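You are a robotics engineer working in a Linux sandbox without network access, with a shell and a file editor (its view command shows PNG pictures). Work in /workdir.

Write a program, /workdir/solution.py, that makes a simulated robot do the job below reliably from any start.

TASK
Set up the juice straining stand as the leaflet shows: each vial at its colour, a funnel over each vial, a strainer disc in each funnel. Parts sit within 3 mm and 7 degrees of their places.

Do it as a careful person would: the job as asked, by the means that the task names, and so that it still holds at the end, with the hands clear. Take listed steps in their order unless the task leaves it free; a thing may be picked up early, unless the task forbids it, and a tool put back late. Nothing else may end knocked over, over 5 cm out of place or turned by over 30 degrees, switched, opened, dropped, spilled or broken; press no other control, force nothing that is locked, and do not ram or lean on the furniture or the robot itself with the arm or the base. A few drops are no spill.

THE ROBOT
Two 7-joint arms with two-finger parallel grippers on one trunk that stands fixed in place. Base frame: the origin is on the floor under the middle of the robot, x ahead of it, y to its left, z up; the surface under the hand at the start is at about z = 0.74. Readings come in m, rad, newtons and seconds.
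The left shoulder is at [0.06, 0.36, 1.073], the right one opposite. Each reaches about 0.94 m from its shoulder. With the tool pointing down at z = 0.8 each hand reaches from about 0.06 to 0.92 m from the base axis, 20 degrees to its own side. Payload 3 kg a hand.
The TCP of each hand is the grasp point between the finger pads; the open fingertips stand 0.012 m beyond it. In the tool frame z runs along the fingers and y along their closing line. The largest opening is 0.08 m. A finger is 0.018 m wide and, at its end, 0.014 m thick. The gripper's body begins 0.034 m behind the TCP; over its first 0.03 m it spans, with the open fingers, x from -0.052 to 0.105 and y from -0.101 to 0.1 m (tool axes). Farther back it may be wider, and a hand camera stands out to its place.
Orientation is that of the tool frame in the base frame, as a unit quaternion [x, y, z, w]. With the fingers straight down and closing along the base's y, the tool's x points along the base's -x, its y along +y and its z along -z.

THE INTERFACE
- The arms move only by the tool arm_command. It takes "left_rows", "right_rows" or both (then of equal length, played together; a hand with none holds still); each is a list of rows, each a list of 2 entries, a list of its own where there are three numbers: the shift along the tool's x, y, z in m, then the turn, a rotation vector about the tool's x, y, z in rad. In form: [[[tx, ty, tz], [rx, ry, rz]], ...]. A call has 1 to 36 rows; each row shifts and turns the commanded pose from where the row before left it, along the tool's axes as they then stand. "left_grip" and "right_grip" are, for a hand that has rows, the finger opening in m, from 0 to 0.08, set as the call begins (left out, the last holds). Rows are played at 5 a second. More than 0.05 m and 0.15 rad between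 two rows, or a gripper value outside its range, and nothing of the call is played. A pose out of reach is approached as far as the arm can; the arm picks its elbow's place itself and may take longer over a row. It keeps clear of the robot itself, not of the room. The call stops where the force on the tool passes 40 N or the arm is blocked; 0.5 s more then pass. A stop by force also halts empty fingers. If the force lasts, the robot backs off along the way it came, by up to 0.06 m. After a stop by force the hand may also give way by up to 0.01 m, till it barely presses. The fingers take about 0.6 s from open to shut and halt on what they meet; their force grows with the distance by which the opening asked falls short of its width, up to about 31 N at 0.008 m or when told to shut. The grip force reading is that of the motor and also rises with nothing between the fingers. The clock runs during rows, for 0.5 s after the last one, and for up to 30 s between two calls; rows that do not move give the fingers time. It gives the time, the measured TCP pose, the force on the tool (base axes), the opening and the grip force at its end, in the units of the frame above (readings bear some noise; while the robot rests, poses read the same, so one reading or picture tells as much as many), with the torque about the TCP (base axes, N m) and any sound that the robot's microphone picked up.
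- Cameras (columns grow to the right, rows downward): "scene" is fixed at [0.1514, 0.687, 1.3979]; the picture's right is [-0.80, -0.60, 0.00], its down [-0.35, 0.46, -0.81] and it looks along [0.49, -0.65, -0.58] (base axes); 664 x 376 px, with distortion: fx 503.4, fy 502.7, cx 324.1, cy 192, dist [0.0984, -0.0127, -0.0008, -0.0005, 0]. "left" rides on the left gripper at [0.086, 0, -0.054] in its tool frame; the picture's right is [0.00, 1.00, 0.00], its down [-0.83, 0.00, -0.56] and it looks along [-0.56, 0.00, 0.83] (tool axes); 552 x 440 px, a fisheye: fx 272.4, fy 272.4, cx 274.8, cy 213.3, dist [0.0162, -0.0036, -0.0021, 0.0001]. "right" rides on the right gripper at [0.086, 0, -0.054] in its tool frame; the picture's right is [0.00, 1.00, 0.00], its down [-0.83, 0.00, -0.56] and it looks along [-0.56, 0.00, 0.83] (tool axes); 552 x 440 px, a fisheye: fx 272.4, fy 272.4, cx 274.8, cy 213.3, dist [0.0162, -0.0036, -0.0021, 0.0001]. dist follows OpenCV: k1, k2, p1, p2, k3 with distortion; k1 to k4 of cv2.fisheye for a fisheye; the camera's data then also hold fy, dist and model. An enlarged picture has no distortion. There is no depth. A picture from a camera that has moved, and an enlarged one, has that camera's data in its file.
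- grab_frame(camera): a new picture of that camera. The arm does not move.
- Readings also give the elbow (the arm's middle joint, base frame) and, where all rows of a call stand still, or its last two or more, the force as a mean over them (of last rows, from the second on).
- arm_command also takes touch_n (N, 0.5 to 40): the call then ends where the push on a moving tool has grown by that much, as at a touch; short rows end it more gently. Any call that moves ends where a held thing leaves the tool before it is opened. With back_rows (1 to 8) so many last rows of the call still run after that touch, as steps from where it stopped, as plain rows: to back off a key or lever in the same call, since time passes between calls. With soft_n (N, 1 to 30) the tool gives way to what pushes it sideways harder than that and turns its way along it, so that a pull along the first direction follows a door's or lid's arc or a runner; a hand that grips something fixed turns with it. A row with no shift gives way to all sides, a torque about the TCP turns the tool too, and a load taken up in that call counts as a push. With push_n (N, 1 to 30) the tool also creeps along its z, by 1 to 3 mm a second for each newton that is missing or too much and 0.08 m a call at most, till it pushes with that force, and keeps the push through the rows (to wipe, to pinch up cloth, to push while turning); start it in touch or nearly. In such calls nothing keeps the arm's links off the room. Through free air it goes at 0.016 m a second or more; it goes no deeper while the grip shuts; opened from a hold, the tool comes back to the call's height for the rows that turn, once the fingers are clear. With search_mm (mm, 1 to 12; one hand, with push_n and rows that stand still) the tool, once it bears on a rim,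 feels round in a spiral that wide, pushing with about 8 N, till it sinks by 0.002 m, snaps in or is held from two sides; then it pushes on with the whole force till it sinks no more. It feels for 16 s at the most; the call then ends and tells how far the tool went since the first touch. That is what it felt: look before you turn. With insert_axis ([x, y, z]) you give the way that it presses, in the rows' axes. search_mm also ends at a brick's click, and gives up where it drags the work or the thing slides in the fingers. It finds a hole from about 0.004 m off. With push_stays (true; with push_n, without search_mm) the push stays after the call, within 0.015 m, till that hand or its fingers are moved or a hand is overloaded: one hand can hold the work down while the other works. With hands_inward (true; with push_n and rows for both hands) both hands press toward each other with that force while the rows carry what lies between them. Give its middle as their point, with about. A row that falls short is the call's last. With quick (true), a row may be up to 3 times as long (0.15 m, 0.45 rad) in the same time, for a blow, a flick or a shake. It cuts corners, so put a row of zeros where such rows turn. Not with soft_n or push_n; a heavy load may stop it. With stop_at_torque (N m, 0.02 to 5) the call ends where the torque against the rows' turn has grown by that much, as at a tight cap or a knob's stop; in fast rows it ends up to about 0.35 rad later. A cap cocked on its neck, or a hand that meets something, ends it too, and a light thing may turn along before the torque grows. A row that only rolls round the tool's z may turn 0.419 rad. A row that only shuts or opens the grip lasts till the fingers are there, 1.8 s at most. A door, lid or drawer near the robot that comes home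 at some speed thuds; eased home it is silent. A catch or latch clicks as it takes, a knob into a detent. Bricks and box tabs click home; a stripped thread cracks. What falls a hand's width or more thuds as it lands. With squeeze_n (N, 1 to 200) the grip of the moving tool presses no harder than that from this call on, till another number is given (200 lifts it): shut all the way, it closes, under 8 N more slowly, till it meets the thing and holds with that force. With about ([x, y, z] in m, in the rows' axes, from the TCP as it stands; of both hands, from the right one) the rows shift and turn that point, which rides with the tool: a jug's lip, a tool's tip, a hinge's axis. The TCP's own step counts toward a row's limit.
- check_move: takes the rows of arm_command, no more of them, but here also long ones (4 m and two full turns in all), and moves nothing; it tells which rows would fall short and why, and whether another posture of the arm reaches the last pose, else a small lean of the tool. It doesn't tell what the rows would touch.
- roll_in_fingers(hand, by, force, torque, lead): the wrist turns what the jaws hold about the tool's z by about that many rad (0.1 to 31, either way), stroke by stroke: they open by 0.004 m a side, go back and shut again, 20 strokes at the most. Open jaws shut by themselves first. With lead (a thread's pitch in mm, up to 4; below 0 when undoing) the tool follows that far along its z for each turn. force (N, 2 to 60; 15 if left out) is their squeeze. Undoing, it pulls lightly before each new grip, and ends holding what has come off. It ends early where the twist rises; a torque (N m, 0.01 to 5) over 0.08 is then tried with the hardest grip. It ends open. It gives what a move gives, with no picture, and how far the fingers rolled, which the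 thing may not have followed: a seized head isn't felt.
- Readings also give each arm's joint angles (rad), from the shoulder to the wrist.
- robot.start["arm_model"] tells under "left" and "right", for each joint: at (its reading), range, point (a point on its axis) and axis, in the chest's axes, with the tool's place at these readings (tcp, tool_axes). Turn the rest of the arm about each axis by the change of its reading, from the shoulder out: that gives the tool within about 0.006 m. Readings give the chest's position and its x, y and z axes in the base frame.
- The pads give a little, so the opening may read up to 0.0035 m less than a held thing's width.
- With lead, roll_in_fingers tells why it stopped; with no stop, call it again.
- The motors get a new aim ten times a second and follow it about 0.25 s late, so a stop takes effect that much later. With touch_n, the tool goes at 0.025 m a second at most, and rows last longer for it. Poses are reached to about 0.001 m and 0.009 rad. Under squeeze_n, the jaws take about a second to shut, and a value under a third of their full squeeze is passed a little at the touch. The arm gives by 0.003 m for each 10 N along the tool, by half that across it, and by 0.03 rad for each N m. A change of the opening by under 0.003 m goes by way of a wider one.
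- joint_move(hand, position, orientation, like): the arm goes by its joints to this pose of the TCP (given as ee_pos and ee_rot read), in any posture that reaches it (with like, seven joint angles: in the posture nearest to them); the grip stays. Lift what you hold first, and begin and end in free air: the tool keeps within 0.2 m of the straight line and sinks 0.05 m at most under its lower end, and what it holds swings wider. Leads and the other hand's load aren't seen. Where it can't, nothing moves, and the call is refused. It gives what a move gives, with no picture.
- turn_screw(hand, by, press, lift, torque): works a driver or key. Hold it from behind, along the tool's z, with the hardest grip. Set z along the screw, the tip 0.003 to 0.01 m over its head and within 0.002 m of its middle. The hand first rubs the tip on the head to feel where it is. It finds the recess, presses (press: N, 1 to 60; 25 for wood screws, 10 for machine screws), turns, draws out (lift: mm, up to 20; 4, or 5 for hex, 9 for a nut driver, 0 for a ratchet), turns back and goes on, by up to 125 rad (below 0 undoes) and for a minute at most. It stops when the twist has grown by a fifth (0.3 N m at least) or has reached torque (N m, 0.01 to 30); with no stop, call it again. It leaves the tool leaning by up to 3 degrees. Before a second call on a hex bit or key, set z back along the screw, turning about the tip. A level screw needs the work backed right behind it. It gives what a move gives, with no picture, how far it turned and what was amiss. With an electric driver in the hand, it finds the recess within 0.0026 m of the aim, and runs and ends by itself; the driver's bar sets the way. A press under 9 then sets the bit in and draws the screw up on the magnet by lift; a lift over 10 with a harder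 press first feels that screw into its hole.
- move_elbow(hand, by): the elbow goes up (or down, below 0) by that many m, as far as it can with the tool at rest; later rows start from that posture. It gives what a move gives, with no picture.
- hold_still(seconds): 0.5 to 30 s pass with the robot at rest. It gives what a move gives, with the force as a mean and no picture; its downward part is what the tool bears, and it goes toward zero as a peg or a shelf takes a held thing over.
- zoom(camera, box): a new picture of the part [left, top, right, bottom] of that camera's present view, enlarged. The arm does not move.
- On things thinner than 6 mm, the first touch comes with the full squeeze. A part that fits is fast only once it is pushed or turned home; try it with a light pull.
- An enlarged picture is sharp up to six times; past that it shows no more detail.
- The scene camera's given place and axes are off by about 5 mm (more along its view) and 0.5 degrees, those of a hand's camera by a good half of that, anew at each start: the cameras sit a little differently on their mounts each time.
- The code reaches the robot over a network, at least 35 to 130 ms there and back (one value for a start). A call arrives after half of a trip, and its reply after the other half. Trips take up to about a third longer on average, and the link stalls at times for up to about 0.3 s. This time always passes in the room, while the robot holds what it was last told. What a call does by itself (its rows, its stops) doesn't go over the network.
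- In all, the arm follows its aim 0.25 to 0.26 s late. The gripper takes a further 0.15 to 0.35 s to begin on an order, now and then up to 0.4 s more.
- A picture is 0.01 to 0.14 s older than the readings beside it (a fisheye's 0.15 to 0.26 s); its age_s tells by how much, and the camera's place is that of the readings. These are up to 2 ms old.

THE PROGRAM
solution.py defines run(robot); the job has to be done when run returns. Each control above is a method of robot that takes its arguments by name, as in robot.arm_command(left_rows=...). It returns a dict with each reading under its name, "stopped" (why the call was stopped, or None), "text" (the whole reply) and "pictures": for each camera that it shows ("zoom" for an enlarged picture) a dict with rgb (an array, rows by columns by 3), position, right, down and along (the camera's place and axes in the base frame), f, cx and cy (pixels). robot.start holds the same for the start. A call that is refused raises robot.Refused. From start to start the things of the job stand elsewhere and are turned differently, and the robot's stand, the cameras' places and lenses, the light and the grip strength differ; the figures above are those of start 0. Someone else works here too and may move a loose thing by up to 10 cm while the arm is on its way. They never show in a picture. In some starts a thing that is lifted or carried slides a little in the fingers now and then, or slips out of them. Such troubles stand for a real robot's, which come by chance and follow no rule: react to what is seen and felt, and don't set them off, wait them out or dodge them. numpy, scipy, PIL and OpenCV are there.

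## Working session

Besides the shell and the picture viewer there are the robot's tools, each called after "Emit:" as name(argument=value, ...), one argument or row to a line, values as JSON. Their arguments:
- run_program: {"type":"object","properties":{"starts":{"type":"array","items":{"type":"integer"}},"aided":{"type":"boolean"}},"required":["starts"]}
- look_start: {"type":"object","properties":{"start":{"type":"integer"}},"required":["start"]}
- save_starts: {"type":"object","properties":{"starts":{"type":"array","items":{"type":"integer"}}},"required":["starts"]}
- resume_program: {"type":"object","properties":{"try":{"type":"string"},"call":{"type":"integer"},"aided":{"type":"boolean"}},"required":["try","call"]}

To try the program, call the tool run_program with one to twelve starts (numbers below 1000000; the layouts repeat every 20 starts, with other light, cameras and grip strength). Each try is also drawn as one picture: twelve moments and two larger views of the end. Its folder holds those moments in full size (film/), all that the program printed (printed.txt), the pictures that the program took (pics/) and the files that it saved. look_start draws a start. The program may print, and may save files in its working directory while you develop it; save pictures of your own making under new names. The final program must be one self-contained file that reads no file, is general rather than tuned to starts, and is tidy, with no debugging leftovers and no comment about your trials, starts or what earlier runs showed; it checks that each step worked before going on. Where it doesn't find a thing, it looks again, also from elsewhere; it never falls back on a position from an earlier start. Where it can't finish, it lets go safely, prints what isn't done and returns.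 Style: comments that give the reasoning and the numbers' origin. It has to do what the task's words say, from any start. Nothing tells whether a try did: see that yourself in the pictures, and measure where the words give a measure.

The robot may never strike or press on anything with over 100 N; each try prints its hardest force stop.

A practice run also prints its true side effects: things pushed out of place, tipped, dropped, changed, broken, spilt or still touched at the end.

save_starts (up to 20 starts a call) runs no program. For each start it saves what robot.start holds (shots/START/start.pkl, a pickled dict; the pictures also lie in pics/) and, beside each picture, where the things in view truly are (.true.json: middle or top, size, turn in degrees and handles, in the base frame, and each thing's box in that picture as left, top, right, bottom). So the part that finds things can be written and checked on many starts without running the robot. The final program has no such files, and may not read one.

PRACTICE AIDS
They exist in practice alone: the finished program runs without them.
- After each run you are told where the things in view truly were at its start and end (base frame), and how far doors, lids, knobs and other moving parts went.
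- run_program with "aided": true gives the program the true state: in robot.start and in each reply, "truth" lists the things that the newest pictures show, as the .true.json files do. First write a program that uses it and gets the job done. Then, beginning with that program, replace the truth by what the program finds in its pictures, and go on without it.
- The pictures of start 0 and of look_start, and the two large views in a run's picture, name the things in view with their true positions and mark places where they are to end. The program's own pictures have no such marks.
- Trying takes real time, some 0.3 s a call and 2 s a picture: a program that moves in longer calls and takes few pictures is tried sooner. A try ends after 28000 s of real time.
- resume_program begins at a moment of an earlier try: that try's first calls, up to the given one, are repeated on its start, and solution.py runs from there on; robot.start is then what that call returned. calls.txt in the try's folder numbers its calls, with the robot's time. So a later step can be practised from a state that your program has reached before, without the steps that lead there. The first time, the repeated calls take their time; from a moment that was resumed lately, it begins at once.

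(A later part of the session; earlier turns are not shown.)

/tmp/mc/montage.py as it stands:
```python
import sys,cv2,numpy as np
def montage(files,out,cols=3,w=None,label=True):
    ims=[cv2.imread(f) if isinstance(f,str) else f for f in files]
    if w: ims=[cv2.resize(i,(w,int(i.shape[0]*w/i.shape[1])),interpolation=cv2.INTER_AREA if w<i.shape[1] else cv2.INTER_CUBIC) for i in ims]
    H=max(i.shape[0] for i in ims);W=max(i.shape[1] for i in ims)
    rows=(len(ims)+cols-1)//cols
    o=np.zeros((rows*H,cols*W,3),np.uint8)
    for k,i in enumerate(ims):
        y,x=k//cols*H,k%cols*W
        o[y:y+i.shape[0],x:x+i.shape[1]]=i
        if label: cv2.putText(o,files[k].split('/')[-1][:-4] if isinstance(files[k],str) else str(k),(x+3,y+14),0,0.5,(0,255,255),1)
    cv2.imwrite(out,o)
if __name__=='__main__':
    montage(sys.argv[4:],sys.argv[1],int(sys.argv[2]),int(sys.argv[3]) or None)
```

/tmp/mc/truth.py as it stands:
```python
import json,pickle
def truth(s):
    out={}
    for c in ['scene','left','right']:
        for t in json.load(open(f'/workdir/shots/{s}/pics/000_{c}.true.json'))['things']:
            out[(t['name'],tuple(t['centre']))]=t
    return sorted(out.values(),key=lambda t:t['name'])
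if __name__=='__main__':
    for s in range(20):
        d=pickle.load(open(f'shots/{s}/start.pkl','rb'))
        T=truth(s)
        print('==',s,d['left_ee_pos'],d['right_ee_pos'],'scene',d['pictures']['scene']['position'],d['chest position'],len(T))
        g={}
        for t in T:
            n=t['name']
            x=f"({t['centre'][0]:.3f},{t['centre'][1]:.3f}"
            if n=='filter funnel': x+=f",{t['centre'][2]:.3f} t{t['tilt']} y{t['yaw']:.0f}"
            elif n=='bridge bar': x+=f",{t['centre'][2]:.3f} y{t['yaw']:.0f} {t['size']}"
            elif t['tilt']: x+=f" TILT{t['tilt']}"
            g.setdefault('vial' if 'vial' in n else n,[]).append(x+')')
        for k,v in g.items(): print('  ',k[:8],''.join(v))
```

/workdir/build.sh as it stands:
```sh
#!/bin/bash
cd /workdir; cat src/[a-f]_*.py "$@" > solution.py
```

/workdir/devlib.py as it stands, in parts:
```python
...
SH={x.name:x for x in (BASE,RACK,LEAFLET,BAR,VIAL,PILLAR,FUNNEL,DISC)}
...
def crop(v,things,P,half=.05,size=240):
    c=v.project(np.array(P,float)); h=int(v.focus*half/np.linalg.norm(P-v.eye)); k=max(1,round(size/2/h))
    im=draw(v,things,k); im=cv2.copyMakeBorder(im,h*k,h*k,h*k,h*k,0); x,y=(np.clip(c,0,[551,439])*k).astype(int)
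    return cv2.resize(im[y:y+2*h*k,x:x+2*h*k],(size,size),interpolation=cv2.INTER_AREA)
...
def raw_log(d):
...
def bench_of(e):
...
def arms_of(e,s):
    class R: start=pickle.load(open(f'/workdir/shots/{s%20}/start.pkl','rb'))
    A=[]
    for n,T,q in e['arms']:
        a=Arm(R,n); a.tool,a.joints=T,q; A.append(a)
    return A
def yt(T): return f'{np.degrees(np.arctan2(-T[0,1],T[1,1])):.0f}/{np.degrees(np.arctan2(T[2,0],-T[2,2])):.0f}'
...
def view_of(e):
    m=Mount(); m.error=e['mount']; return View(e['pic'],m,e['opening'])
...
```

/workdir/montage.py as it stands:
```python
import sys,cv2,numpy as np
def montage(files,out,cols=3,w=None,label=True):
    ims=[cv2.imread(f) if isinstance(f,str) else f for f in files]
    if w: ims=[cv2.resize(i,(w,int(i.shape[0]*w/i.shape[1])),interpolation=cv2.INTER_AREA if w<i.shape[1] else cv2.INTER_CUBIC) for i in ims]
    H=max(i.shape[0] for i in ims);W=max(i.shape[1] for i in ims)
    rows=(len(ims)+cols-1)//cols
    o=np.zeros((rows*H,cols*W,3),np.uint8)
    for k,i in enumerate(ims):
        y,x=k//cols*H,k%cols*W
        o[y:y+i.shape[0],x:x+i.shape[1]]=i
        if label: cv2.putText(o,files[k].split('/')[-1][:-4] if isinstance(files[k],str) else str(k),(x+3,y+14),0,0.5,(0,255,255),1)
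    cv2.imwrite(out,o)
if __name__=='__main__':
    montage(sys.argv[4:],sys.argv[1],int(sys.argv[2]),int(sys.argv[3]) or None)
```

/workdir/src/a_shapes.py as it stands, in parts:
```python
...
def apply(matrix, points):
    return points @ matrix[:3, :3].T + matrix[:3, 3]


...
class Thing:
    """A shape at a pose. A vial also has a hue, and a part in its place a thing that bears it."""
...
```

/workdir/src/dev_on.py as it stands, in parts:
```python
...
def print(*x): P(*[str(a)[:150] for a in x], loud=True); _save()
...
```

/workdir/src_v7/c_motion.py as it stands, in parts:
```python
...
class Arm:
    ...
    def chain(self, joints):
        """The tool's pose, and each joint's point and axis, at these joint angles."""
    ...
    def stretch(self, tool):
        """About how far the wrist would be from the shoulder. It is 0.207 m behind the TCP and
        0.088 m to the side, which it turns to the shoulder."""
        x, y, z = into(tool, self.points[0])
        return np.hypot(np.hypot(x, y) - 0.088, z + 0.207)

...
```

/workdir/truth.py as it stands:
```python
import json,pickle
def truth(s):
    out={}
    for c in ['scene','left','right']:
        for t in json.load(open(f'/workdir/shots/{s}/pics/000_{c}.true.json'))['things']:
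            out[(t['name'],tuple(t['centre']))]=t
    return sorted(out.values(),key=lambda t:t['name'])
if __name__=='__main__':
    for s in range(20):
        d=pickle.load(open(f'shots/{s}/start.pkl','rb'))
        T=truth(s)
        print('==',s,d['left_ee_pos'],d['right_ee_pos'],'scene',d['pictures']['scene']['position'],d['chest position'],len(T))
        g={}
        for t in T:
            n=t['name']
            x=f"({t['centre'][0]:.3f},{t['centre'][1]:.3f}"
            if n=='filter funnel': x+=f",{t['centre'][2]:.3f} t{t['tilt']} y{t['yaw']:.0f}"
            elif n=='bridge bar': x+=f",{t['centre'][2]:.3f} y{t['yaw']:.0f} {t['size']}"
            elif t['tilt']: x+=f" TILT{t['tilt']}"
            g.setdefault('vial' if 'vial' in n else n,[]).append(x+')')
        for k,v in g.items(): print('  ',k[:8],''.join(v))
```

```bash
cd /workdir && ls runs/021_start158 runs/021_start158/film; awk -F' ' '{print}' runs/021_start158/calls.txt | sed -n '1,3p'; grep -n -E ' (66[0-9]|67[0-9]|68[0-9]|69[0-9])\.[0-9]' runs/021_start158/calls.txt | cut -c1-250 | head -30; grep -n -E ' (93[0-9]|94[0-9]|95[0-9]|96[0-9])\.[0-9]' runs/021_start158/calls.txt | cut -c1-250 | head -30; cat devlib.py
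```

```text
runs/021_start158:
calls.txt
dbg.txt
film
film.png
log.pkl
pics
printed.txt
solution.py

runs/021_start158/film:
00_0s.png
01_37s.png
02_78s.png
03_124s.png
04_189s.png
05_272s.png
06_344s.png
07_474s.png
08_665s.png
09_881s.png
10_978s.png
11_1134s.png
1 3.7 s arm_command
2 6.6 s arm_command
3 6.7 s grab_frame
372:372 665.3 s arm_command
373:373 665.4 s grab_frame
374:374 667.1 s arm_command
375:375 669.4 s arm_command
376:376 670.6 s arm_command
377:377 672.4 s arm_command
378:378 672.4 s grab_frame
379:379 674.1 s hold_still
380:380 675.9 s arm_command
381:381 677.1 s arm_command
382:382 678.6 s hold_still
383:383 679.6 s arm_command
384:384 681.2 s hold_still
385:385 682.1 s arm_command
386:386 683.7 s hold_still
387:387 683.8 s check_move
388:388 691.6 s arm_command
389:389 694.7 s arm_command
390:390 694.8 s grab_frame
391:391 694.9 s check_move
497:497 932.0 s arm_command
498:498 932.0 s grab_frame
499:499 933.7 s arm_command
500:500 934.9 s arm_command
501:501 936.0 s arm_command
502:502 937.2 s arm_command
503:503 939.5 s arm_command
504:504 940.7 s arm_command
505:505 942.5 s arm_command
506:506 942.5 s grab_frame
507:507 948.8 s arm_command
508:508 950.4 s hold_still
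509:509 952.1 s arm_command
510:510 953.6 s hold_still
511:511 955.1 s arm_command
512:512 956.6 s hold_still
513:513 960.0 s joint_move
514:514 960.1 s check_move
515:515 965.0 s arm_command
516:516 965.1 s grab_frame
517:517 965.2 s check_move
import pickle,glob,time,sys,os
from solution import *
from truth import truth
from montage import montage
np.set_printoptions(precision=3,suppress=True,linewidth=200)
def survey_log(s):
    f=sorted(glob.glob(f'/workdir/runs/*_start{s}/log.pkl'),key=lambda f:(os.path.getsize(f)>2e7,f))[0]
    log=pickle.load(open(f,'rb')); m={'left':Mount(),'right':Mount()}
    return [View(p,m[h],0.08) for h,p in log],m
def draw(v,things,k=2):
    im=cv2.resize(np.clip(v.rgb[...,::-1]*(150/np.percentile(v.rgb,80)),0,255).astype(np.uint8),None,fx=k,fy=k,interpolation=cv2.INTER_CUBIC)
    for t in things:
        p,_,_=v.visible_outline(t,things)
        c={'vial':(0,255,0),'pillar':(255,255,0),'funnel':(0,0,255),'disc':(255,0,255)}.get(t.shape.name,(0,255,255))
        for x,y in (v.project(p)+.5)*k-.5: cv2.circle(im,(int(round(x)),int(round(y))),0 if k<3 else 1,c,-1)
    return im
NAME={'pillar':'pillar','bridge bar':'bar','filter funnel':'funnel','strainer disc':'disc'}
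def true_things(s):
    return [(NAME.get(t['name'],'vial'),np.array(t['centre']),t) for t in truth(s%20)]
SH={x.name:x for x in (BASE,RACK,LEAFLET,BAR,VIAL,PILLAR,FUNNEL,DISC)}
def load_bench(s):
    L,hues,m=pickle.load(open(f'/workdir/benches/bench{s%20}.pkl','rb')); B=Bench(); B.label_hues=hues
    for n,at,hue in L:
        t=Thing(SH[n],at); t.hue=hue
        if n in('base','rack','leaflet'): setattr(B,n,t)
        else: B.parts.append(t)
    B.origin=B.base.middle
    return B,m
def crop(v,things,P,half=.05,size=240):
    c=v.project(np.array(P,float)); h=int(v.focus*half/np.linalg.norm(P-v.eye)); k=max(1,round(size/2/h))
    im=draw(v,things,k); im=cv2.copyMakeBorder(im,h*k,h*k,h*k,h*k,0); x,y=(np.clip(c,0,[551,439])*k).astype(int)
    return cv2.resize(im[y:y+2*h*k,x:x+2*h*k],(size,size),interpolation=cv2.INTER_AREA)
def run_log(d):
    """views of a full run (new format), with the entries"""
    log=pickle.load(open(f'/workdir/runs/{d}/log.pkl','rb')); V=[]
    for i,e in enumerate(log):
        m=Mount(); m.error=e['mount']
        v=View(e['pic'],m,e['opening']); v.n=i; v.e=e; V.append(v)
    return V
def things_of(e):
    T=[]
    for n,at,hue,placed in e['things']:
        t=Thing(SH[n],at); t.hue=hue; t.placed=placed; T.append(t)
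    return T
def raw_log(d):
    f=open(f'/workdir/runs/{d}/log.pkl','rb'); L=[]
    try:
        while 1: L.append(pickle.load(f))
    except Exception: pass
    if isinstance(L[0],list): return L[0]
    m={e['cam']:e['mount'] for e in L}
    for e in L: e['mount']=m[e['cam']]
    return L
def _note(B,p): B.parts.remove(p); B.take_in(p)
Bench.note_seat=_note
View.rgb=property(lambda v:v.smooth)
def bench_of(e):
    B=Bench(); B.label_hues=e['hues']
    for t in things_of(e):
        if t.shape.name in('base','rack','leaflet'): setattr(B,t.shape.name,t)
        else: B.parts.append(t)
    B.origin=B.base.middle
    for sh in STEPS:
        for p in B.of(sh):
            if p.placed: B.note_seat(p)
    return B
def arms_of(e,s):
    class R: start=pickle.load(open(f'/workdir/shots/{s%20}/start.pkl','rb'))
    A=[]
    for n,T,q in e['arms']:
        a=Arm(R,n); a.tool,a.joints=T,q; A.append(a)
    return A
def yt(T): return f'{np.degrees(np.arctan2(-T[0,1],T[1,1])):.0f}/{np.degrees(np.arctan2(T[2,0],-T[2,2])):.0f}'
def th(t): return f'{t.shape.name} {t.middle.round(3)} lean {np.degrees(t.lean):.0f} hd {np.degrees(np.arctan2(t.axis[1],t.axis[0])):.0f}'
def view_of(e):
    m=Mount(); m.error=e['mount']; return View(e['pic'],m,e['opening'])
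def topdown(B,extra=(),k=1500,c=None,half=.3):
    c=B.base.middle if c is None else c; n=int(2*half*k); im=np.full((n,n,3),255,np.uint8)
    for t in list(B.things)+list(extra):
        P=t.cloud if hasattr(t,'cloud') else t; col={'vial':(0,160,0),'pillar':(160,160,0),'funnel':(0,0,255),'disc':(255,0,255)}.get(t.shape.name if hasattr(t,'cloud') else '',(120,120,120) if hasattr(t,'cloud') else (255,0,0))
        for x,y,z in P: cv2.circle(im,(int((half-(y-c[1]))*k),int((half-(x-c[0]))*k)),1,col,-1)
    return im
```

```bash
cd /workdir && export OMP_NUM_THREADS=1 OPENBLAS_NUM_THREADS=1 && ./build.sh && cat > t70.py <<'E'
from devlib import *
L=raw_log('021_start158')
for i in (84,85,86,87,108,109,110,111):
    e=L[i]; A=arms_of(e,158); a=[a for a in A if a.name==e['arm']][0]
    tool,pts,ax=a.chain(a.joints)
    print(i,e['t'],a.name,a.tool[:3,3],yt(a.tool),a.joints,'elbow',pts[3],'wrist',pts[5], 'stretch',round(a.stretch(a.tool),3))
print(A[0].limits); print(A[1].limits); print(A[1].points); print(A[1].axes); print(bench_of(L[110]).wall)
a=A[1]
for q in ([-0.995,0.717,1.375,2.55,-0.562,0.291,-0.789],[-0.99,0.672,1.393,2.56,-0.442,0.274,-0.869],[-1.103,0.675,1.541,2.557,-0.421,0.361,-0.846]):
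    t,p,x=a.chain(np.array(q)); print(t[:3,3],yt(t),p[3],x[3],p[4],p[5])
E
python t70.py
```

```text
84 652.7 left [0.466 0.108 0.806] 180/30 [ 0.183  0.358  0.305  2.429 -1.923  0.342 -0.833] elbow [0.237 0.302 1.341] wrist [0.414 0.174 1.015] stretch 0.334
85 665.3 left [0.47  0.171 0.806] 60/-40 [-0.08   0.468  0.693  2.384 -1.311  1.049 -3.576] elbow [0.263 0.323 1.326] wrist [0.401 0.127 1.016] stretch 0.383
86 672.4 left [0.469 0.17  0.83 ] 59/-41 [-0.094  0.393  0.721  2.405 -1.246  1.044 -3.636] elbow [0.243 0.322 1.341] wrist [0.396 0.125 1.038] stretch 0.379
87 694.7 left [0.412 0.171 0.94 ] -0/4 [-1.468  0.532  1.902  2.623 -0.623  0.881  0.941] elbow [0.152 0.488 1.359] wrist [0.375 0.242 1.15 ] stretch 0.334
108 921.3 right [ 0.462 -0.059  0.806] 120/38 [ 0.239  0.567  0.592  2.161 -1.121  1.121 -0.461] elbow [ 0.27  -0.261  1.303] wrist [ 0.394 -0.022  1.018] stretch 0.455
109 932.0 right [ 0.469 -0.069  0.808] 90/-32 [-0.593  0.782  0.901  2.48  -0.653  0.045 -0.798] elbow [ 0.311 -0.451  1.261] wrist [ 0.405 -0.23   0.951] stretch 0.376
110 942.5 right [ 0.468 -0.071  0.831] 90/-33 [-0.688  0.759  0.995  2.512 -0.644  0.08  -0.799] elbow [ 0.297 -0.465  1.271] wrist [ 0.403 -0.235  0.972] stretch 0.367
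111 965.0 right [ 0.411 -0.069  0.94 ] 0/4 [ 0.028 -0.049  0.653  2.48   0.112  0.763  0.593] elbow [ 0.109 -0.309  1.392] wrist [ 0.355 -0.119  1.152] stretch 0.389
[[-2.862 -1.728 -2.862  0.105 -2.862 -0.576 -3.648]
 [ 2.862  1.728  2.862  3.037  2.862  3.124  2.077]]
[[-2.862 -1.728 -2.862  0.105 -2.862 -0.576 -3.648]
 [ 2.862  1.728  2.862  3.037  2.862  3.124  2.077]]
[[ 0.06  -0.36   1.073]
 [ 0.06  -0.36   1.073]
 [ 0.04  -0.364  1.388]
 [ 0.119 -0.341  1.394]
 [ 0.457 -0.242  1.22 ]
 [ 0.457 -0.242  1.22 ]
 [ 0.541 -0.217  1.113]]
[[ 0.     0.     1.   ]
 [-0.201  0.98   0.   ]
 [-0.064 -0.013  0.998]
 [-0.283  0.959 -0.006]
 [ 0.753  0.219 -0.621]
 [-0.279  0.96   0.   ]
 [ 0.     0.    -1.   ]]
-0.5860585571755829
[ 0.468 -0.07   0.918] 90/-33 [ 0.248 -0.5    1.301] [-0.239  0.726  0.645] [ 0.405 -0.234  1.059] [ 0.405 -0.234  1.059]
[ 0.467 -0.068  0.922] 90/-33 [ 0.242 -0.49   1.311] [-0.275  0.741  0.613] [ 0.4   -0.227  1.065] [ 0.4   -0.227  1.065]
[ 0.465 -0.066  0.956] 90/-33 [ 0.224 -0.501  1.318] [-0.325  0.71   0.625] [ 0.4   -0.227  1.099] [ 0.4   -0.227  1.099]
```

View /workdir/runs/021_start158/film.png

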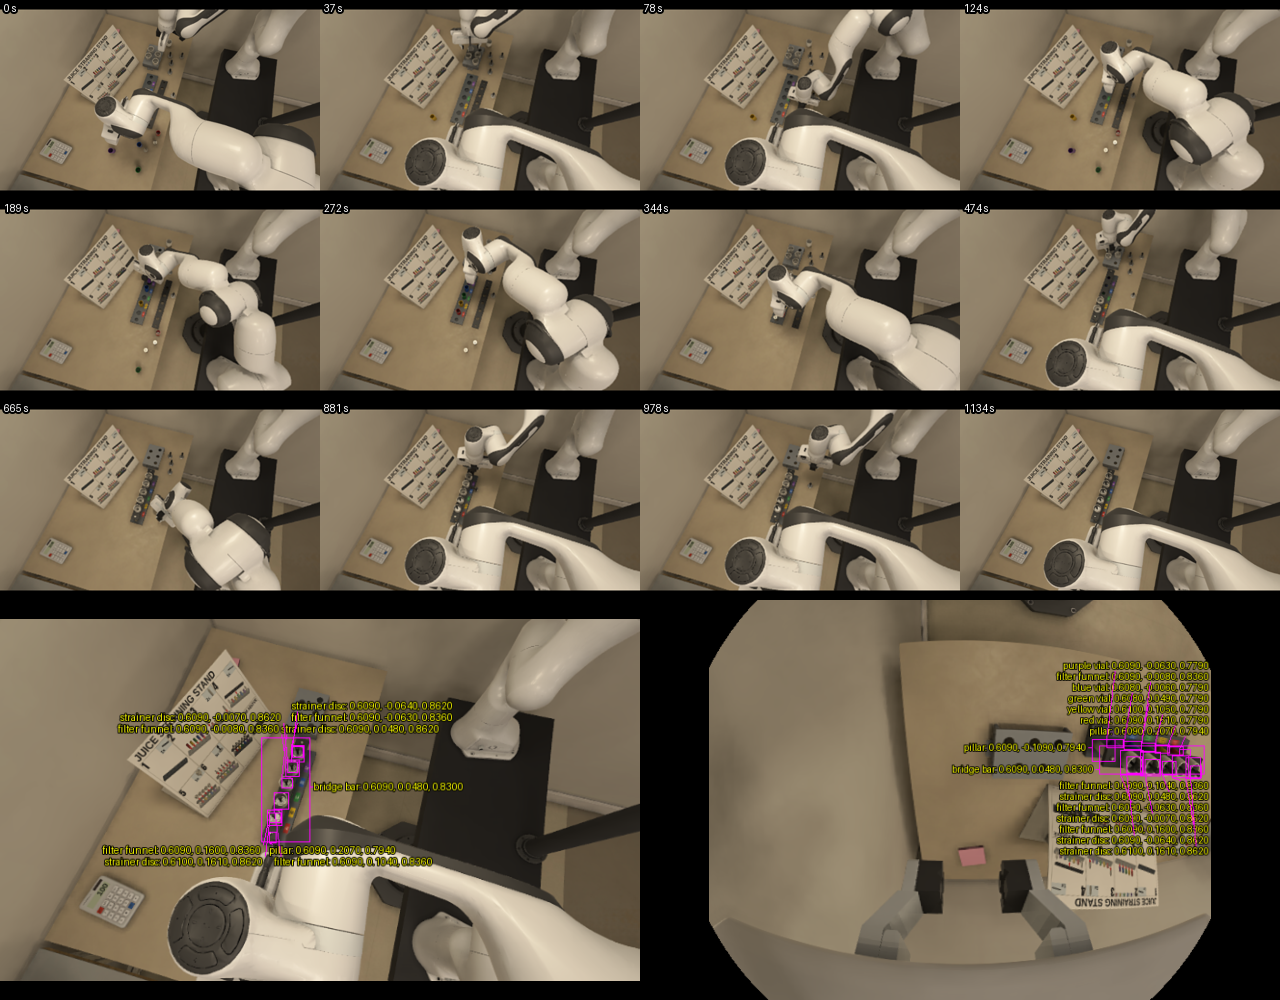

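```bash
cd /workdir && awk '$1>=620 && $1<=690' runs/021_start154/dbg.txt | cut -c1-200; echo ...; awk '$1>=905 && $1<=1095' runs/021_start154/dbg.txt | cut -c1-220; echo ......; awk '$1>=852 && $1<=925' runs/021_start159/dbg.txt | cut -c1-200
```

```text
 622.9 identify disc [0.404 0.046 0.751] lean 106 hd -132 -> disc [0.404 0.046 0.751] lean 106 hd -131 0.59 [80, 81, 82] 3s
 622.9 admit disc [0.404 0.046 0.752] lean 106 hd -131 True  
 622.9 found; lack [] base [0.51  0.1   0.761] rack True leaflet True real 569
 622.9 aside? disc [0.404 0.046 0.752] lean 106 hd -131
 622.9 plan disc [0.404 0.046 0.752] lean 106 hd -131 left gap 12 -131/38>-90/-33 to [0.37  0.053 0.75 ] draw (0.0 0.0 2.0) 5s
 634.4 refit disc [0.405 0.046 0.752] lean 106 hd -132 (0.5 0.5 -0.0) sc 0.32 sh 1.00 True [83] 
 637.9   feel 6 (0.8 -0.2 0.1) 2mr F [0.9, -0.5, -0.7] w 0.025 
 645.8   held view 84 sc 0.75 slip (-0.8 0.2 1.4) [ 0.4  0.8 -0.9] w 0.0117
 647.6   feel 4 (0.5 0.1 -0.1) 3mr F [-0.2, 0.1, -0.1] w 0.0117 
 651.2   feel 3 (-0.6 -0.2 9.6) 8mr F [0.0, -0.9, -0.2] w 0.0117 the force on the tool changed by as much as 
 654.1 refit disc [0.37  0.056 0.762] lean 0 hd 90 (0.0 0.0 0.0) sc 0.22 sh 1.00 False [85] 
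 654.1 Taking stock: the disc did not stay in its place.
 673.4 admit disc [0.372 0.063 0.763] lean 0 hd -101 True  
 673.4 found; lack [] base [0.51   0.0998 0.761 ] rack True leaflet True real 613
 673.4 plan disc [0.372 0.063 0.763] lean 0 hd -101 left gap 12 135/-0>120/0 to [0.51  0.212 0.84 ] draw (0.0 0.0 0.0) 3s
 684.0   feel 6 (-0.2 -0.9 -0.1) 2mr F [0.0, 0.1, 0.7] w 0.0246 
...
 908.0 refit vial [0.512 0.156 0.779] lean 0 hd 82 (2.1 0.0 0.0) sc 0.81 sh 0.72 True [112] placed
 908.0 refit vial [ 0.512 -0.014  0.779] lean 0 hd 82 (2.4 -1.8 -0.0) sc 0.84 sh 0.72 True [112] placed
 908.0 refit vial [0.511 0.213 0.779] lean 0 hd 82 (2.1 0.2 -0.0) sc 0.81 sh 0.63 True [112] placed
 911.9   feel 6 (-0.5 1.1 0.4) 3mr F [0.2, -0.1, 1.6] w 0.0248 
 916.5   held view 113 sc 0.61 slip (0.2 0.9 -0.8) [-0.1 -0.5  0. ] w 0.0121
 918.7   feel 4 (0.6 0.0 -0.8) 8mr F [-0.3, -0.2, -1.0] w 0.0121 
 927.0   feel 3 (0.4 0.9 4.6) 6mr F [0.4, -0.4, 1.0] w 0.0121 the force on the tool changed by as much as 
 930.7   centre sc 0.55 sh 0.26 off (1.0 1.4 -0.0) moved (-2.2 -1.7 1.0) base [0.5097 0.1005 0.761 ]
 933.6 refit disc [0.507 0.044 0.862] lean 0 hd -162 (-3.2 -1.6 -0.0) sc 0.69 sh 0.32 True [115] placed
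 933.6 placed disc (-2.0 -0.5 -0.0) view 115
 933.6 plan disc [0.469 0.167 0.784] lean 0 hd -175 right gap 4 -177/52>180/52 to [ 0.509 -0.011  0.84 ] draw (0.0 0.0 0.0) 2s
 944.2 refit disc [0.467 0.165 0.784] lean 0 hd -175 (-2.2 -2.4 -0.0) sc 0.97 sh 1.00 True [116] 
 947.9   feel 6 (0.6 0.4 0.1) 3mr F [-0.7, 0.6, 0.5] w 0.0252 
 953.5   held view 117 sc 0.61 slip (-0.0 1.0 0.4) [ 0.4 -8.6  0.7] w 0.0119
 956.0   held view 118 sc 0.78 slip (-9.6 0.0 5.4) [-0.1  8.2 -0.2] w 0.0119
 958.5   held view 119 sc 0.64 slip (3.0 0.8 0.4) [ 0.3 -6.7  0.5] w 0.0119
 960.8   held view 120 sc 0.79 slip (-3.2 -0.3 -0.2) [-0.2  9.6 -0.3] w 0.0119
 963.4   held view 121 sc 0.60 slip (-15.4 -0.7 11.1) [-0.3 -0.  -0.4] w 0.0119
 964.7   feel 4 (0.0 -0.7 1.0) 1mr F [0.0, 0.1, -0.4] w 0.0119 
 973.4   feel 3 (1.0 -0.5 -0.1) 1mr F [0.8, -0.1, 0.3] w 0.0119 
 975.7 Taking stock: the disc does not go into its place.
 981.1   held view 122 sc 0.86 slip (-0.9 -0.1 -0.8) [-0.1  2.5 -0.1] w 0.0119
 981.1 refit base [0.509 0.098 0.761] lean 0 hd 83 (-0.4 -2.5 -0.0) sc 0.75 sh 0.60 True [122] 
 982.9   feel 4 (-0.2 0.3 -0.5) 7mr F [0.1, 0.2, -0.2] w 0.0119 
 988.8   feel 3 (-0.0 0.1 -0.6) 6mr F [0.3, -0.2, -0.2] w 0.0119 
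 990.6   held view 123 sc 0.86 slip (0.5 0.0 -0.3) [-0.  -0.1 -0. ] w 0.0118
 992.5   feel 4 (-0.1 -0.2 -0.6) 7mr F [-0.6, 0.7, -0.6] w 0.0118 
 997.3   feel 3 (-0.2 -0.3 -0.5) 4mr F [-0.4, 0.7, -0.8] w 0.0118 
 999.0   held view 124 sc 0.87 slip (-0.6 -0.0 0.5) [-0.  0. -0.] w 0.0118
1000.9   feel 4 (0.6 0.3 0.2) 8mr F [-0.4, -0.7, -0.7] w 0.0118 
1008.0   feel 3 (-0.5 1.1 -1.5) 2mr F [0.3, 0.6, -0.5] w 0.0118 
1010.0   held view 125 sc 0.86 slip (-0.2 0.0 0.1) [0. 0. 0.] w 0.0118
1011.7   feel 4 (0.3 -0.2 -0.3) 2mr F [-0.3, -0.1, -0.2] w 0.0118 
1018.9   feel 3 (0.5 0.3 -0.0) 7mr F [-0.2, -0.1, 0.2] w 0.0118 
1020.6   held view 126 sc 0.87 slip (0.0 -0.0 -0.0) [0. 0. 0.] w 0.0118
1022.4   feel 4 (0.3 0.5 -0.8) 4mr F [0.4, 0.3, -0.6] w 0.0118 
1027.1   feel 3 (-0.4 0.1 -0.3) 4mr F [-0.4, 0.2, -0.6] w 0.0118 
1028.9 Taking stock: the disc does not go into its place.
1034.8   feel 3 (-0.3 -0.3 33.6) 0mr F [-0.7, 0.5, -0.8] w 0.0118 the force on the tool changed by as much as 
1057.9 refit funnel [0.512 0.213 0.836] lean 0 hd 85 (2.6 2.7 0.0) sc 0.75 sh 0.66 True [127] placed
1057.9 admit disc [ 0.369 -0.021  0.763] lean 0 hd -99 True  
1057.9 found; lack [] base [0.5092 0.0996 0.761 ] rack True leaflet True real 957
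1057.9 plan disc [ 0.369 -0.021  0.763] lean 0 hd -99 right gap 12 90/-0>90/0 to [ 0.508 -0.014  0.84 ] draw (0.0 0.0 0.0) 1s
1066.5   feel 6 (-0.5 0.4 -0.2) 4mr F [-0.1, 0.3, -0.4] w 0.0249 
1071.3 refit funnel [ 0.508 -0.012  0.836] lean 0 hd 89 (-0.3 2.6 0.0) sc 0.82 sh 0.76 True [131] placed
1071.3   held view 131 sc 0.70 slip (-0.2 0.9 -0.2) [-0.2  0.  -0. ] w 0.0122
1073.5   feel 4 (0.4 0.2 -0.0) 6mr F [0.6, -0.4, -0.6] w 0.0122 
1079.2   feel 3 (0.3 -0.5 4.1) 7mr F [-0.3, 0.4, 0.4] w 0.0122 the force on the tool changed by as much as 
1079.2 refit disc [ 0.507 -0.012  0.862] lean 0 hd 85 (-0.1 0.2 0.0) sc 0.46 sh 0.22 True [132] placed
1083.2   centre sc 0.46 sh 0.22 off (-1.7 0.7 -0.0) moved (1.8 -0.7 0.3) base [0.5092 0.0996 0.761 ]
1086.1 refit disc [ 0.509 -0.012  0.862] lean 0 hd -100 (0.4 0.6 -0.0) sc 0.48 sh 0.31 True [133] placed
1086.1 placed disc (0.3 0.8 -0.0) view 133
1094.2 inspect 134 136 b(-0.9 0.6) f(0.3 -0.1) f(-1.1 0.7) f(-1.4 1.3) f(-1.0 0.9) f(-0.1 -0.4) d(0.8 -0.2) d(-1.7 0.4) d(-1.2 0.5) d(-2.5 0.6) d(0.4 -0.8)
1094.2 plan disc [0.507 0.044 0.862] lean 0 hd 165 right gap 9 -0/-0>-0/-0 to [0.509 0.044 0.84 ] draw (0.0 0.0 0.0) 1s
......
 853.8 refit disc [ 0.519 -0.102  0.752] lean 104 hd 158 (0.0 7.3 -0.0) sc 0.16 sh 1.00 True [98] 
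 853.8 placed disc (1.2 10.1 0.1) view 98
 853.8 aside disc [ 0.574 -0.092  0.752] lean 106 hd 72 -> disc [ 0.519 -0.102  0.752] lean 104 hd 158 True
 853.8 aside? disc [ 0.519 -0.102  0.752] lean 104 hd 158
 853.8 plan disc [ 0.519 -0.102  0.752] lean 104 hd 158 left gap 12 -22/-20>-120/49 to [ 0.512 -0.121  0.75 ] draw (0.0 0.0 2.0) 2s
 859.7 refit disc [ 0.504 -0.208  0.762] lean 0 hd -17 (2.1 -0.2 -0.0) sc 0.71 sh 1.00 True [99] 
 859.7 refit vial [ 0.664 -0.012  0.779] lean 0 hd -30 (3.9 1.0 0.0) sc 0.68 sh 0.72 True [99] placed
 859.7 refit vial [0.663 0.045 0.779] lean 0 hd -28 (3.4 1.3 0.0) sc 0.59 sh 0.72 True [99] placed
 859.7 refit disc [0.543 0.051 0.763] lean 0 hd 146 (1.6 1.5 0.0) sc 0.78 sh 0.82 True [99] 
 859.7 refit disc [ 0.52  -0.102  0.752] lean 104 hd 158 (0.7 0.0 -0.0) sc 0.31 sh 1.00 True [99] 
 863.2   feel 6 (0.7 1.1 1.4) 6mr F [-0.5, 0.1, -0.3] w 0.0248 
 871.7   held view 100 sc 0.74 slip (-4.6 -0.0 1.7) [0.1 0.9 0.6] w 0.0116
 873.1   feel 4 (0.2 -0.3 0.2) 7mr F [1.0, -0.4, -0.4] w 0.0116 
 879.5   feel 3 (0.6 0.2 5.6) 3mr F [0.1, 0.4, 0.6] w 0.0116 the force on the tool changed by as much as 
 882.7 refit disc [ 0.511 -0.123  0.762] lean 0 hd 85 (0.0 0.0 0.0) sc 0.36 sh 1.00 False [101] 
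 882.7 Taking stock: the disc did not stay in its place.
 903.5 refit leaflet [0.862 0.229 0.743] lean 61 hd 171 (2.1 6.6 0.0) sc 0.77 sh 0.30 True [102, 103, 104] 
 903.5 refit disc [ 0.503 -0.206  0.762] lean 0 hd -36 (-1.6 2.0 0.0) sc 0.75 sh 1.00 True [102, 103, 104] 
 903.5 refit disc [0.542 0.05  0.763] lean 0 hd 152 (-1.8 -1.5 0.0) sc 0.71 sh 1.00 True [102, 103, 104] 
 903.5 admit disc [ 0.51  -0.129  0.763] lean 0 hd -75 True  
 903.5 found; lack [] base [0.659  0.1002 0.761 ] rack True leaflet True real 847
 903.5 plan disc [ 0.51  -0.129  0.763] lean 0 hd -75 left gap 12 90/-0>75/-0 to [0.66  0.211 0.84 ] draw (0.0 0.0 0.0) 3s
 913.3   feel 6 (0.9 0.4 -0.5) 3mr F [-0.5, -0.3, -0.3] w 0.0247 
```

```bash
cd /workdir && export OMP_NUM_THREADS=1 OPENBLAS_NUM_THREADS=1 && cat > t71.py <<'E'
from devlib import *
L=raw_log('021_start154'); ims=[]
for i in range(116,125):
    v=view_of(L[i]); e=L[i+1] if L[i+1]['held'] and i>116 else L[i]
    T=[Thing(SH[n],v.tool@np.linalg.inv(l)) for n,l in e['held']]
    P=apply(v.tool,np.array([-0.01,0,0.01]))
    ims.append(crop(v,T,P,.04,400))
montage(ims,'view/a.png',3,400)
E
python t71.py
```

```text
(no output)
```

View /workdir/view/a.png

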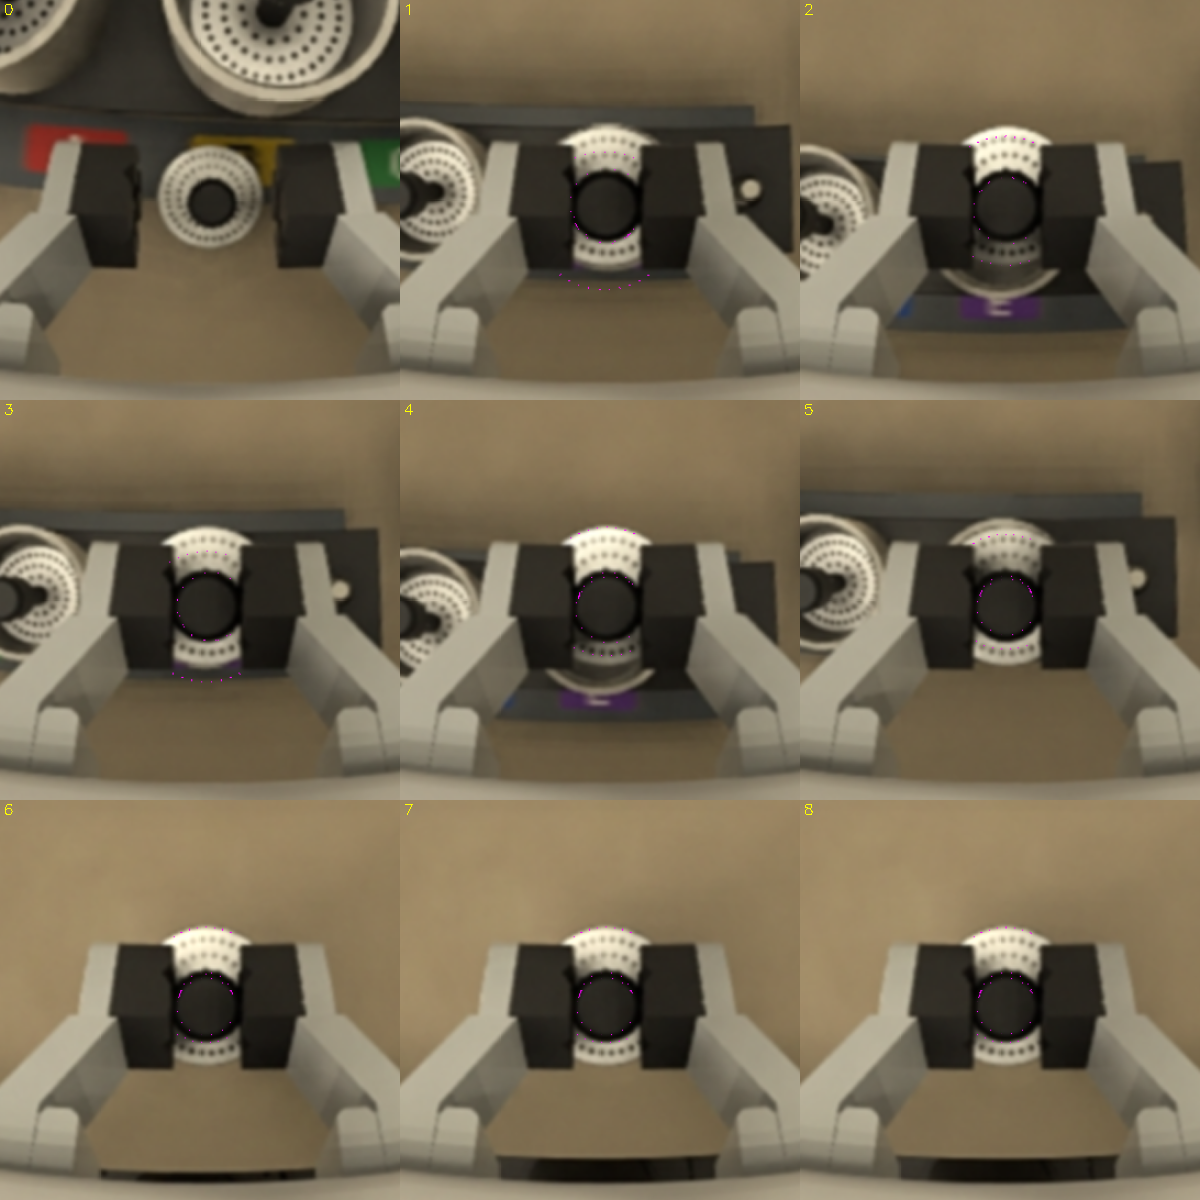

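```bash
cd /workdir && export OMP_NUM_THREADS=1 OPENBLAS_NUM_THREADS=1 && cat t67.py && python t67.py; cat t69.py; cat mv.py; cat ed.py
```

```text
import re,glob,collections
C=collections.defaultdict(collections.Counter); per=collections.Counter(); n=0
for f in sorted(glob.glob('runs/0*/dbg.txt')):
    if '_DROP' in open(f.replace('dbg.txt','solution.py')).read() or int(f[5:8])<14: continue
    cur=None; n+=1
    for l in open(f):
        if m:=re.search(r' plan (\w+) .* lean (\d+) .* gap (\d+) (\S+)/(\S+)>(\S+)/(\S+) to',l): cur=m; w=None
        if cur and w is None and (m:=re.search(r'feel 6 .* w (\S+)',l)): w=round((float(m[1])-.012)*200)*5
        if cur and (m:=re.search(r' placed |Taking stock: (.*)',l)):
            o='ok' if not m[1] else 'left' if 'left the tool' in m[1] else m[1][:30]
            C[cur[1],'lying' if int(cur[2])>20 else 'up',w,'tilted' if abs(int(cur[5]))>25 else ''][o]+=1
            if o=='left': per[f[5:-8]]+=1; print(f[5:-8],cur[1],cur[2],cur[5],re.search(r'row \d+',l)[0],end=' | ')
            cur=None
print(n)
for k in sorted(C,key=str): print(k,dict(C[k]))
print(collections.Counter(per.values()))
015_start61 vial 0 -0 row 8 | 015_start62 vial 89 45 row 30 | 015_start62 vial 89 -30 row 10 | 015_start64 vial 90 45 row 8 | 015_start65 vial 0 0 row 12 | 015_start65 vial 0 0 row 8 | 015_start65 pillar 0 -0 row 7 | 015_start65 disc 0 0 row 16 | 015_start65 disc 105 38 row 8 | 015_start68 vial 0 -0 row 7 | 015_start68 bar 0 -0 row 8 | 015_start69 vial 0 0 row 10 | 015_start69 vial 0 0 row 22 | 015_start69 disc 0 -0 row 8 | 016_start82 funnel 0 -0 row 10 | 016_start82 funnel 90 30 row 7 | 016_start86 funnel 0 -0 row 10 | 016_start97 bar 0 10 row 7 | 017_start107 pillar 0 0 row 8 | 017_start107 funnel 0 -20 row 11 | 017_start110 bar 0 0 row 10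 | 017_start119 vial 0 -0 row 32 | 017_start119 vial 0 0 row 8 | 018_start123 vial 0 0 row 8 | 018_start123 vial 0 -10 row 10 | 018_start123 pillar 0 0 row 14 | 018_start127 vial 0 -0 row 7 | 018_start127 pillar 0 0 row 9 | 018_start129 disc 0 0 row 7 | 018_start137 pillar 0 0 row 8 | 019_start145 funnel 0 0 row 7 | 020_start143 vial 0 -0 row 8 | 020_start143 pillar 0 10 row 12 | 020_start143 disc 0 -0 row 8 | 020_start143 disc 104 38 row 32 | 020_start143 disc 105 38 row 7 | 020_start152 vial 0 -0 row 15 | 020_start152 vial 0 -0 row 11 | 021_start155 vial 0 0 row 13 | 021_start156 pillar 0 0 row 7 | 021_start156 disc 0 -0 row 8 | 72
('bar', 'up', 45, '') {'ok': 83, 'the fingers do not hold the ba': 1, 'left': 3}
('bar', 'up', None, '') {'a bar is not where it was.': 3}
('disc', 'lying', 10, 'tilted') {'the funnel is not where it was': 1, 'left': 2}
('disc', 'lying', 15, '') {'ok': 5, 'the disc did not stay in its p': 1}
('disc', 'lying', 15, 'tilted') {'the funnel is not where it was': 4, 'ok': 3, 'left': 1, 'the disc did not stay in its p': 2}
('disc', 'lying', 35, '') {'ok': 6, 'the fingers do not hold the di': 1}
('disc', 'up', 10, '') {'ok': 37, 'left': 3, 'the fingers do not hold the di': 1}
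('disc', 'up', 15, '') {'ok': 284, 'the disc did not stay in its p': 1, 'the right hand did not arrive:': 1, 'the left hand did not arrive: ': 1, 'left': 2, 'the fingers do not hold the di': 15}
('disc', 'up', 15, 'tilted') {'there is no free way for the d': 3, 'ok': 9, 'the disc does not go into its ': 1}
('disc', 'up', None, '') {'a disc is not where it was.': 13, 'the left hand did not arrive: ': 1}
('funnel', 'lying', 40, '') {'ok': 35, 'the funnel did not stay in its': 4}
('funnel', 'lying', 40, 'tilted') {'ok': 23, 'there is no free way for the f': 1, 'the funnel does not go into it': 1, 'the fingers do not hold the fu': 1, 'left': 1}
('funnel', 'lying', 45, 'tilted') {'ok': 1}
('funnel', 'lying', None, '') {'a funnel is not where it was.': 1}
('funnel', 'up', 40, '') {'ok': 281, 'the fingers do not hold the fu': 1, 'the fingers met something on t': 1, 'left': 4}
('funnel', 'up', 40, 'tilted') {'ok': 6}
('funnel', 'up', 45, '') {'ok': 15}
('funnel', 'up', None, '') {'a funnel is not where it was.': 7}
('funnel', 'up', None, 'tilted') {'a funnel is not where it was.': 1}
('pillar', 'lying', 20, '') {'ok': 1}
('pillar', 'lying', 20, 'tilted') {'ok': 3}
('pillar', 'up', 20, '') {'ok': 117, 'the fingers do not hold the pi': 3, 'left': 7}
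('pillar', 'up', 20, 'tilted') {'ok': 3}
('pillar', 'up', 25, '') {'ok': 17, 'the fingers do not hold the pi': 1}
('pillar', 'up', 25, 'tilted') {'ok': 1}
('vial', 'lying', 30, '') {'the fingers do not hold the vi': 3, 'the vial did not stay in its p': 3, 'ok': 3}
('vial', 'lying', 30, 'tilted') {'ok': 13, 'left': 3, 'the vial did not stay in its p': 1, 'the fingers do not hold the vi': 7}
('vial', 'up', 25, '') {'ok': 17}
('vial', 'up', 30, '') {'ok': 320, 'left': 15, 'the fingers do not hold the vi': 11}
('vial', 'up', 30, 'tilted') {'ok': 8}
('vial', 'up', None, '') {'a vial is not where it was.': 2}
Counter({1: 9, 2: 8, 5: 2, 3: 2})
from devlib import *
import mc,mv
shape=SH[sys.argv[1]]
for seed in range(int(sys.argv[2]),int(sys.argv[3])):
    s,B,part,A=mc.scene(seed,shape); J=mv.Dry(B,s,-1); t=time.time(); o=f'{seed} L{s} {into(B.base.at,part.middle)} {th(part).split("lean")[1]}'
    J.bench.loose=lambda sh:[part] if not part.bearer else []
    try:
        for _ in range(6):
            if part.bearer: break
            J.advance(shape)
    except Trouble as e: pass
    print('ok  ' if part.bearer else 'FAIL',o,' '.join(J.log),f'{time.time()-t:.0f}s',flush=True)
"""Kinematic Monte-Carlo of 'someone moved the next part'."""
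from devlib import *
from mc import arms_for
class Dry(Job):
    def __init__(s,B,n,side): s.bench=B; s.n=n; s.side=side; s.arms=arms_for(n,B,side); s.arm=s.hold=s.scene=None; s.failed=[]; s.refuted=[]; s.log=[]
    def choose(s,tasks): return next(plans(s.bench,s.arms,tasks),None)
    def pick(s,plan): s.plan=plan
    def place(s,seat):
        p=s.plan.hold.part; p.at=seat.outcome(seat.at); s.bench.note_seat(p); s.log.append(('seat' if p.bearer else 'lay' if p.lean>.3 else 'spare')+f'[{s.plan.hold.width*1e3:.0f} {yt(s.plan.pick)}>{yt(s.plan.path[-1])}]'); s.arms=arms_for(s.n,s.bench,s.plan.arm.side)
    def push(s,part):
        P=next(pushes(s.bench,s.arms,part,[]),None)
        if P:
            d=(P[3]-P[2])[:3,3]; part.at=shifted(part.at,d-.005*unit(d)); s.log.append(f'push{(d[:2]*1e3).round()}{yt(P[2])}'); s.arms=arms_for(s.n,s.bench,P[0].side)
        return bool(P)
def scene(seed,shape,topple):
    rng=np.random.default_rng(seed); s=seed%20; B,_=load_bench(s)
    for sh in STEPS[:STEPS.index(shape)+1]:
        n=NEEDED[sh] if sh is not shape else int(rng.integers(NEEDED[sh]))
        for _ in range(n):
            T=B.tasks(B.loose(sh)); T.sort(key=lambda t:-t[0].lean.round(0)); p,seat=T[0 if T[0][0].lean>.3 else rng.integers(len(T))]; p.at=seat.at; B.note_seat(p)
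    L=[p for p in B.loose(shape) if p.cloud[:,2].min()<TABLE+.003]
    if not L: return None
    part=L[rng.integers(len(L))]; at=part.at
    if shape is BAR and s in(7,10,17,18): at=B.base.at@pose(position=(-.14,.05,-.009))
    for _ in range(200):
        a=rng.uniform(0,2*np.pi); part.at=shifted(at,rng.uniform(.06,.1)*np.array([np.cos(a),np.sin(a),0]))
        if topple:
            part.put(turn(rng.uniform(0,7)*UP)@turn([0,np.radians(rng.choice(shape.leans)),0]),part.middle); part.at=shifted(part.at,(TABLE-part.cloud[:,2].min())*UP)
        if min(t.distance(part.cloud).min() for t in B.without(part))>.008 and part.cloud[:,0].min()>B.area[0][0]+.005 and part.cloud[:,1].min()>B.area[0][1] and into(B.leaflet.at,part.middle)[2]>0 or 0: return s,B,part
    return None
if __name__=='__main__':
    shape=SH[sys.argv[1]]; topple=int(sys.argv[2])
    for seed in (range(int(sys.argv[3]),int(sys.argv[4])) if len(sys.argv)==5 else map(int,sys.argv[4:])):
        r=scene(seed,shape,topple)
        if not r: continue
        s,B,part=r; J=Dry(B,s,1 if part.middle[1]>B.base.middle[1] else -1); t=time.time(); o=f'{seed} L{s} {th(part)}'
        try:
            for _ in range(10):
                if not B.loose(shape) or part.bearer: break
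                J.advance(shape)
        except Trouble as e: pass
        print('ok  ' if part.bearer else 'FAIL',o,' '.join(J.log),f'{time.time()-t:.0f}s',flush=True)
def sub(f,a,b,n=1):
    s=open(f).read(); assert s.count(a)>=1,(f,a); assert n==0 or s.count(a)==n,(f,a,s.count(a)); open(f,'w').write(s.replace(a,b))
def span(f,a,b,new):
    s=open(f).read(); i=s.index(a); j=s.index(b,i) if b else len(s); open(f,'w').write(s[:i]+new+s[j:])
A,B,C,D,E,F=[f'/workdir/src/{x}.py' for x in 'a_shapes b_vision c_motion d_bench e_plan f_job'.split()]
```

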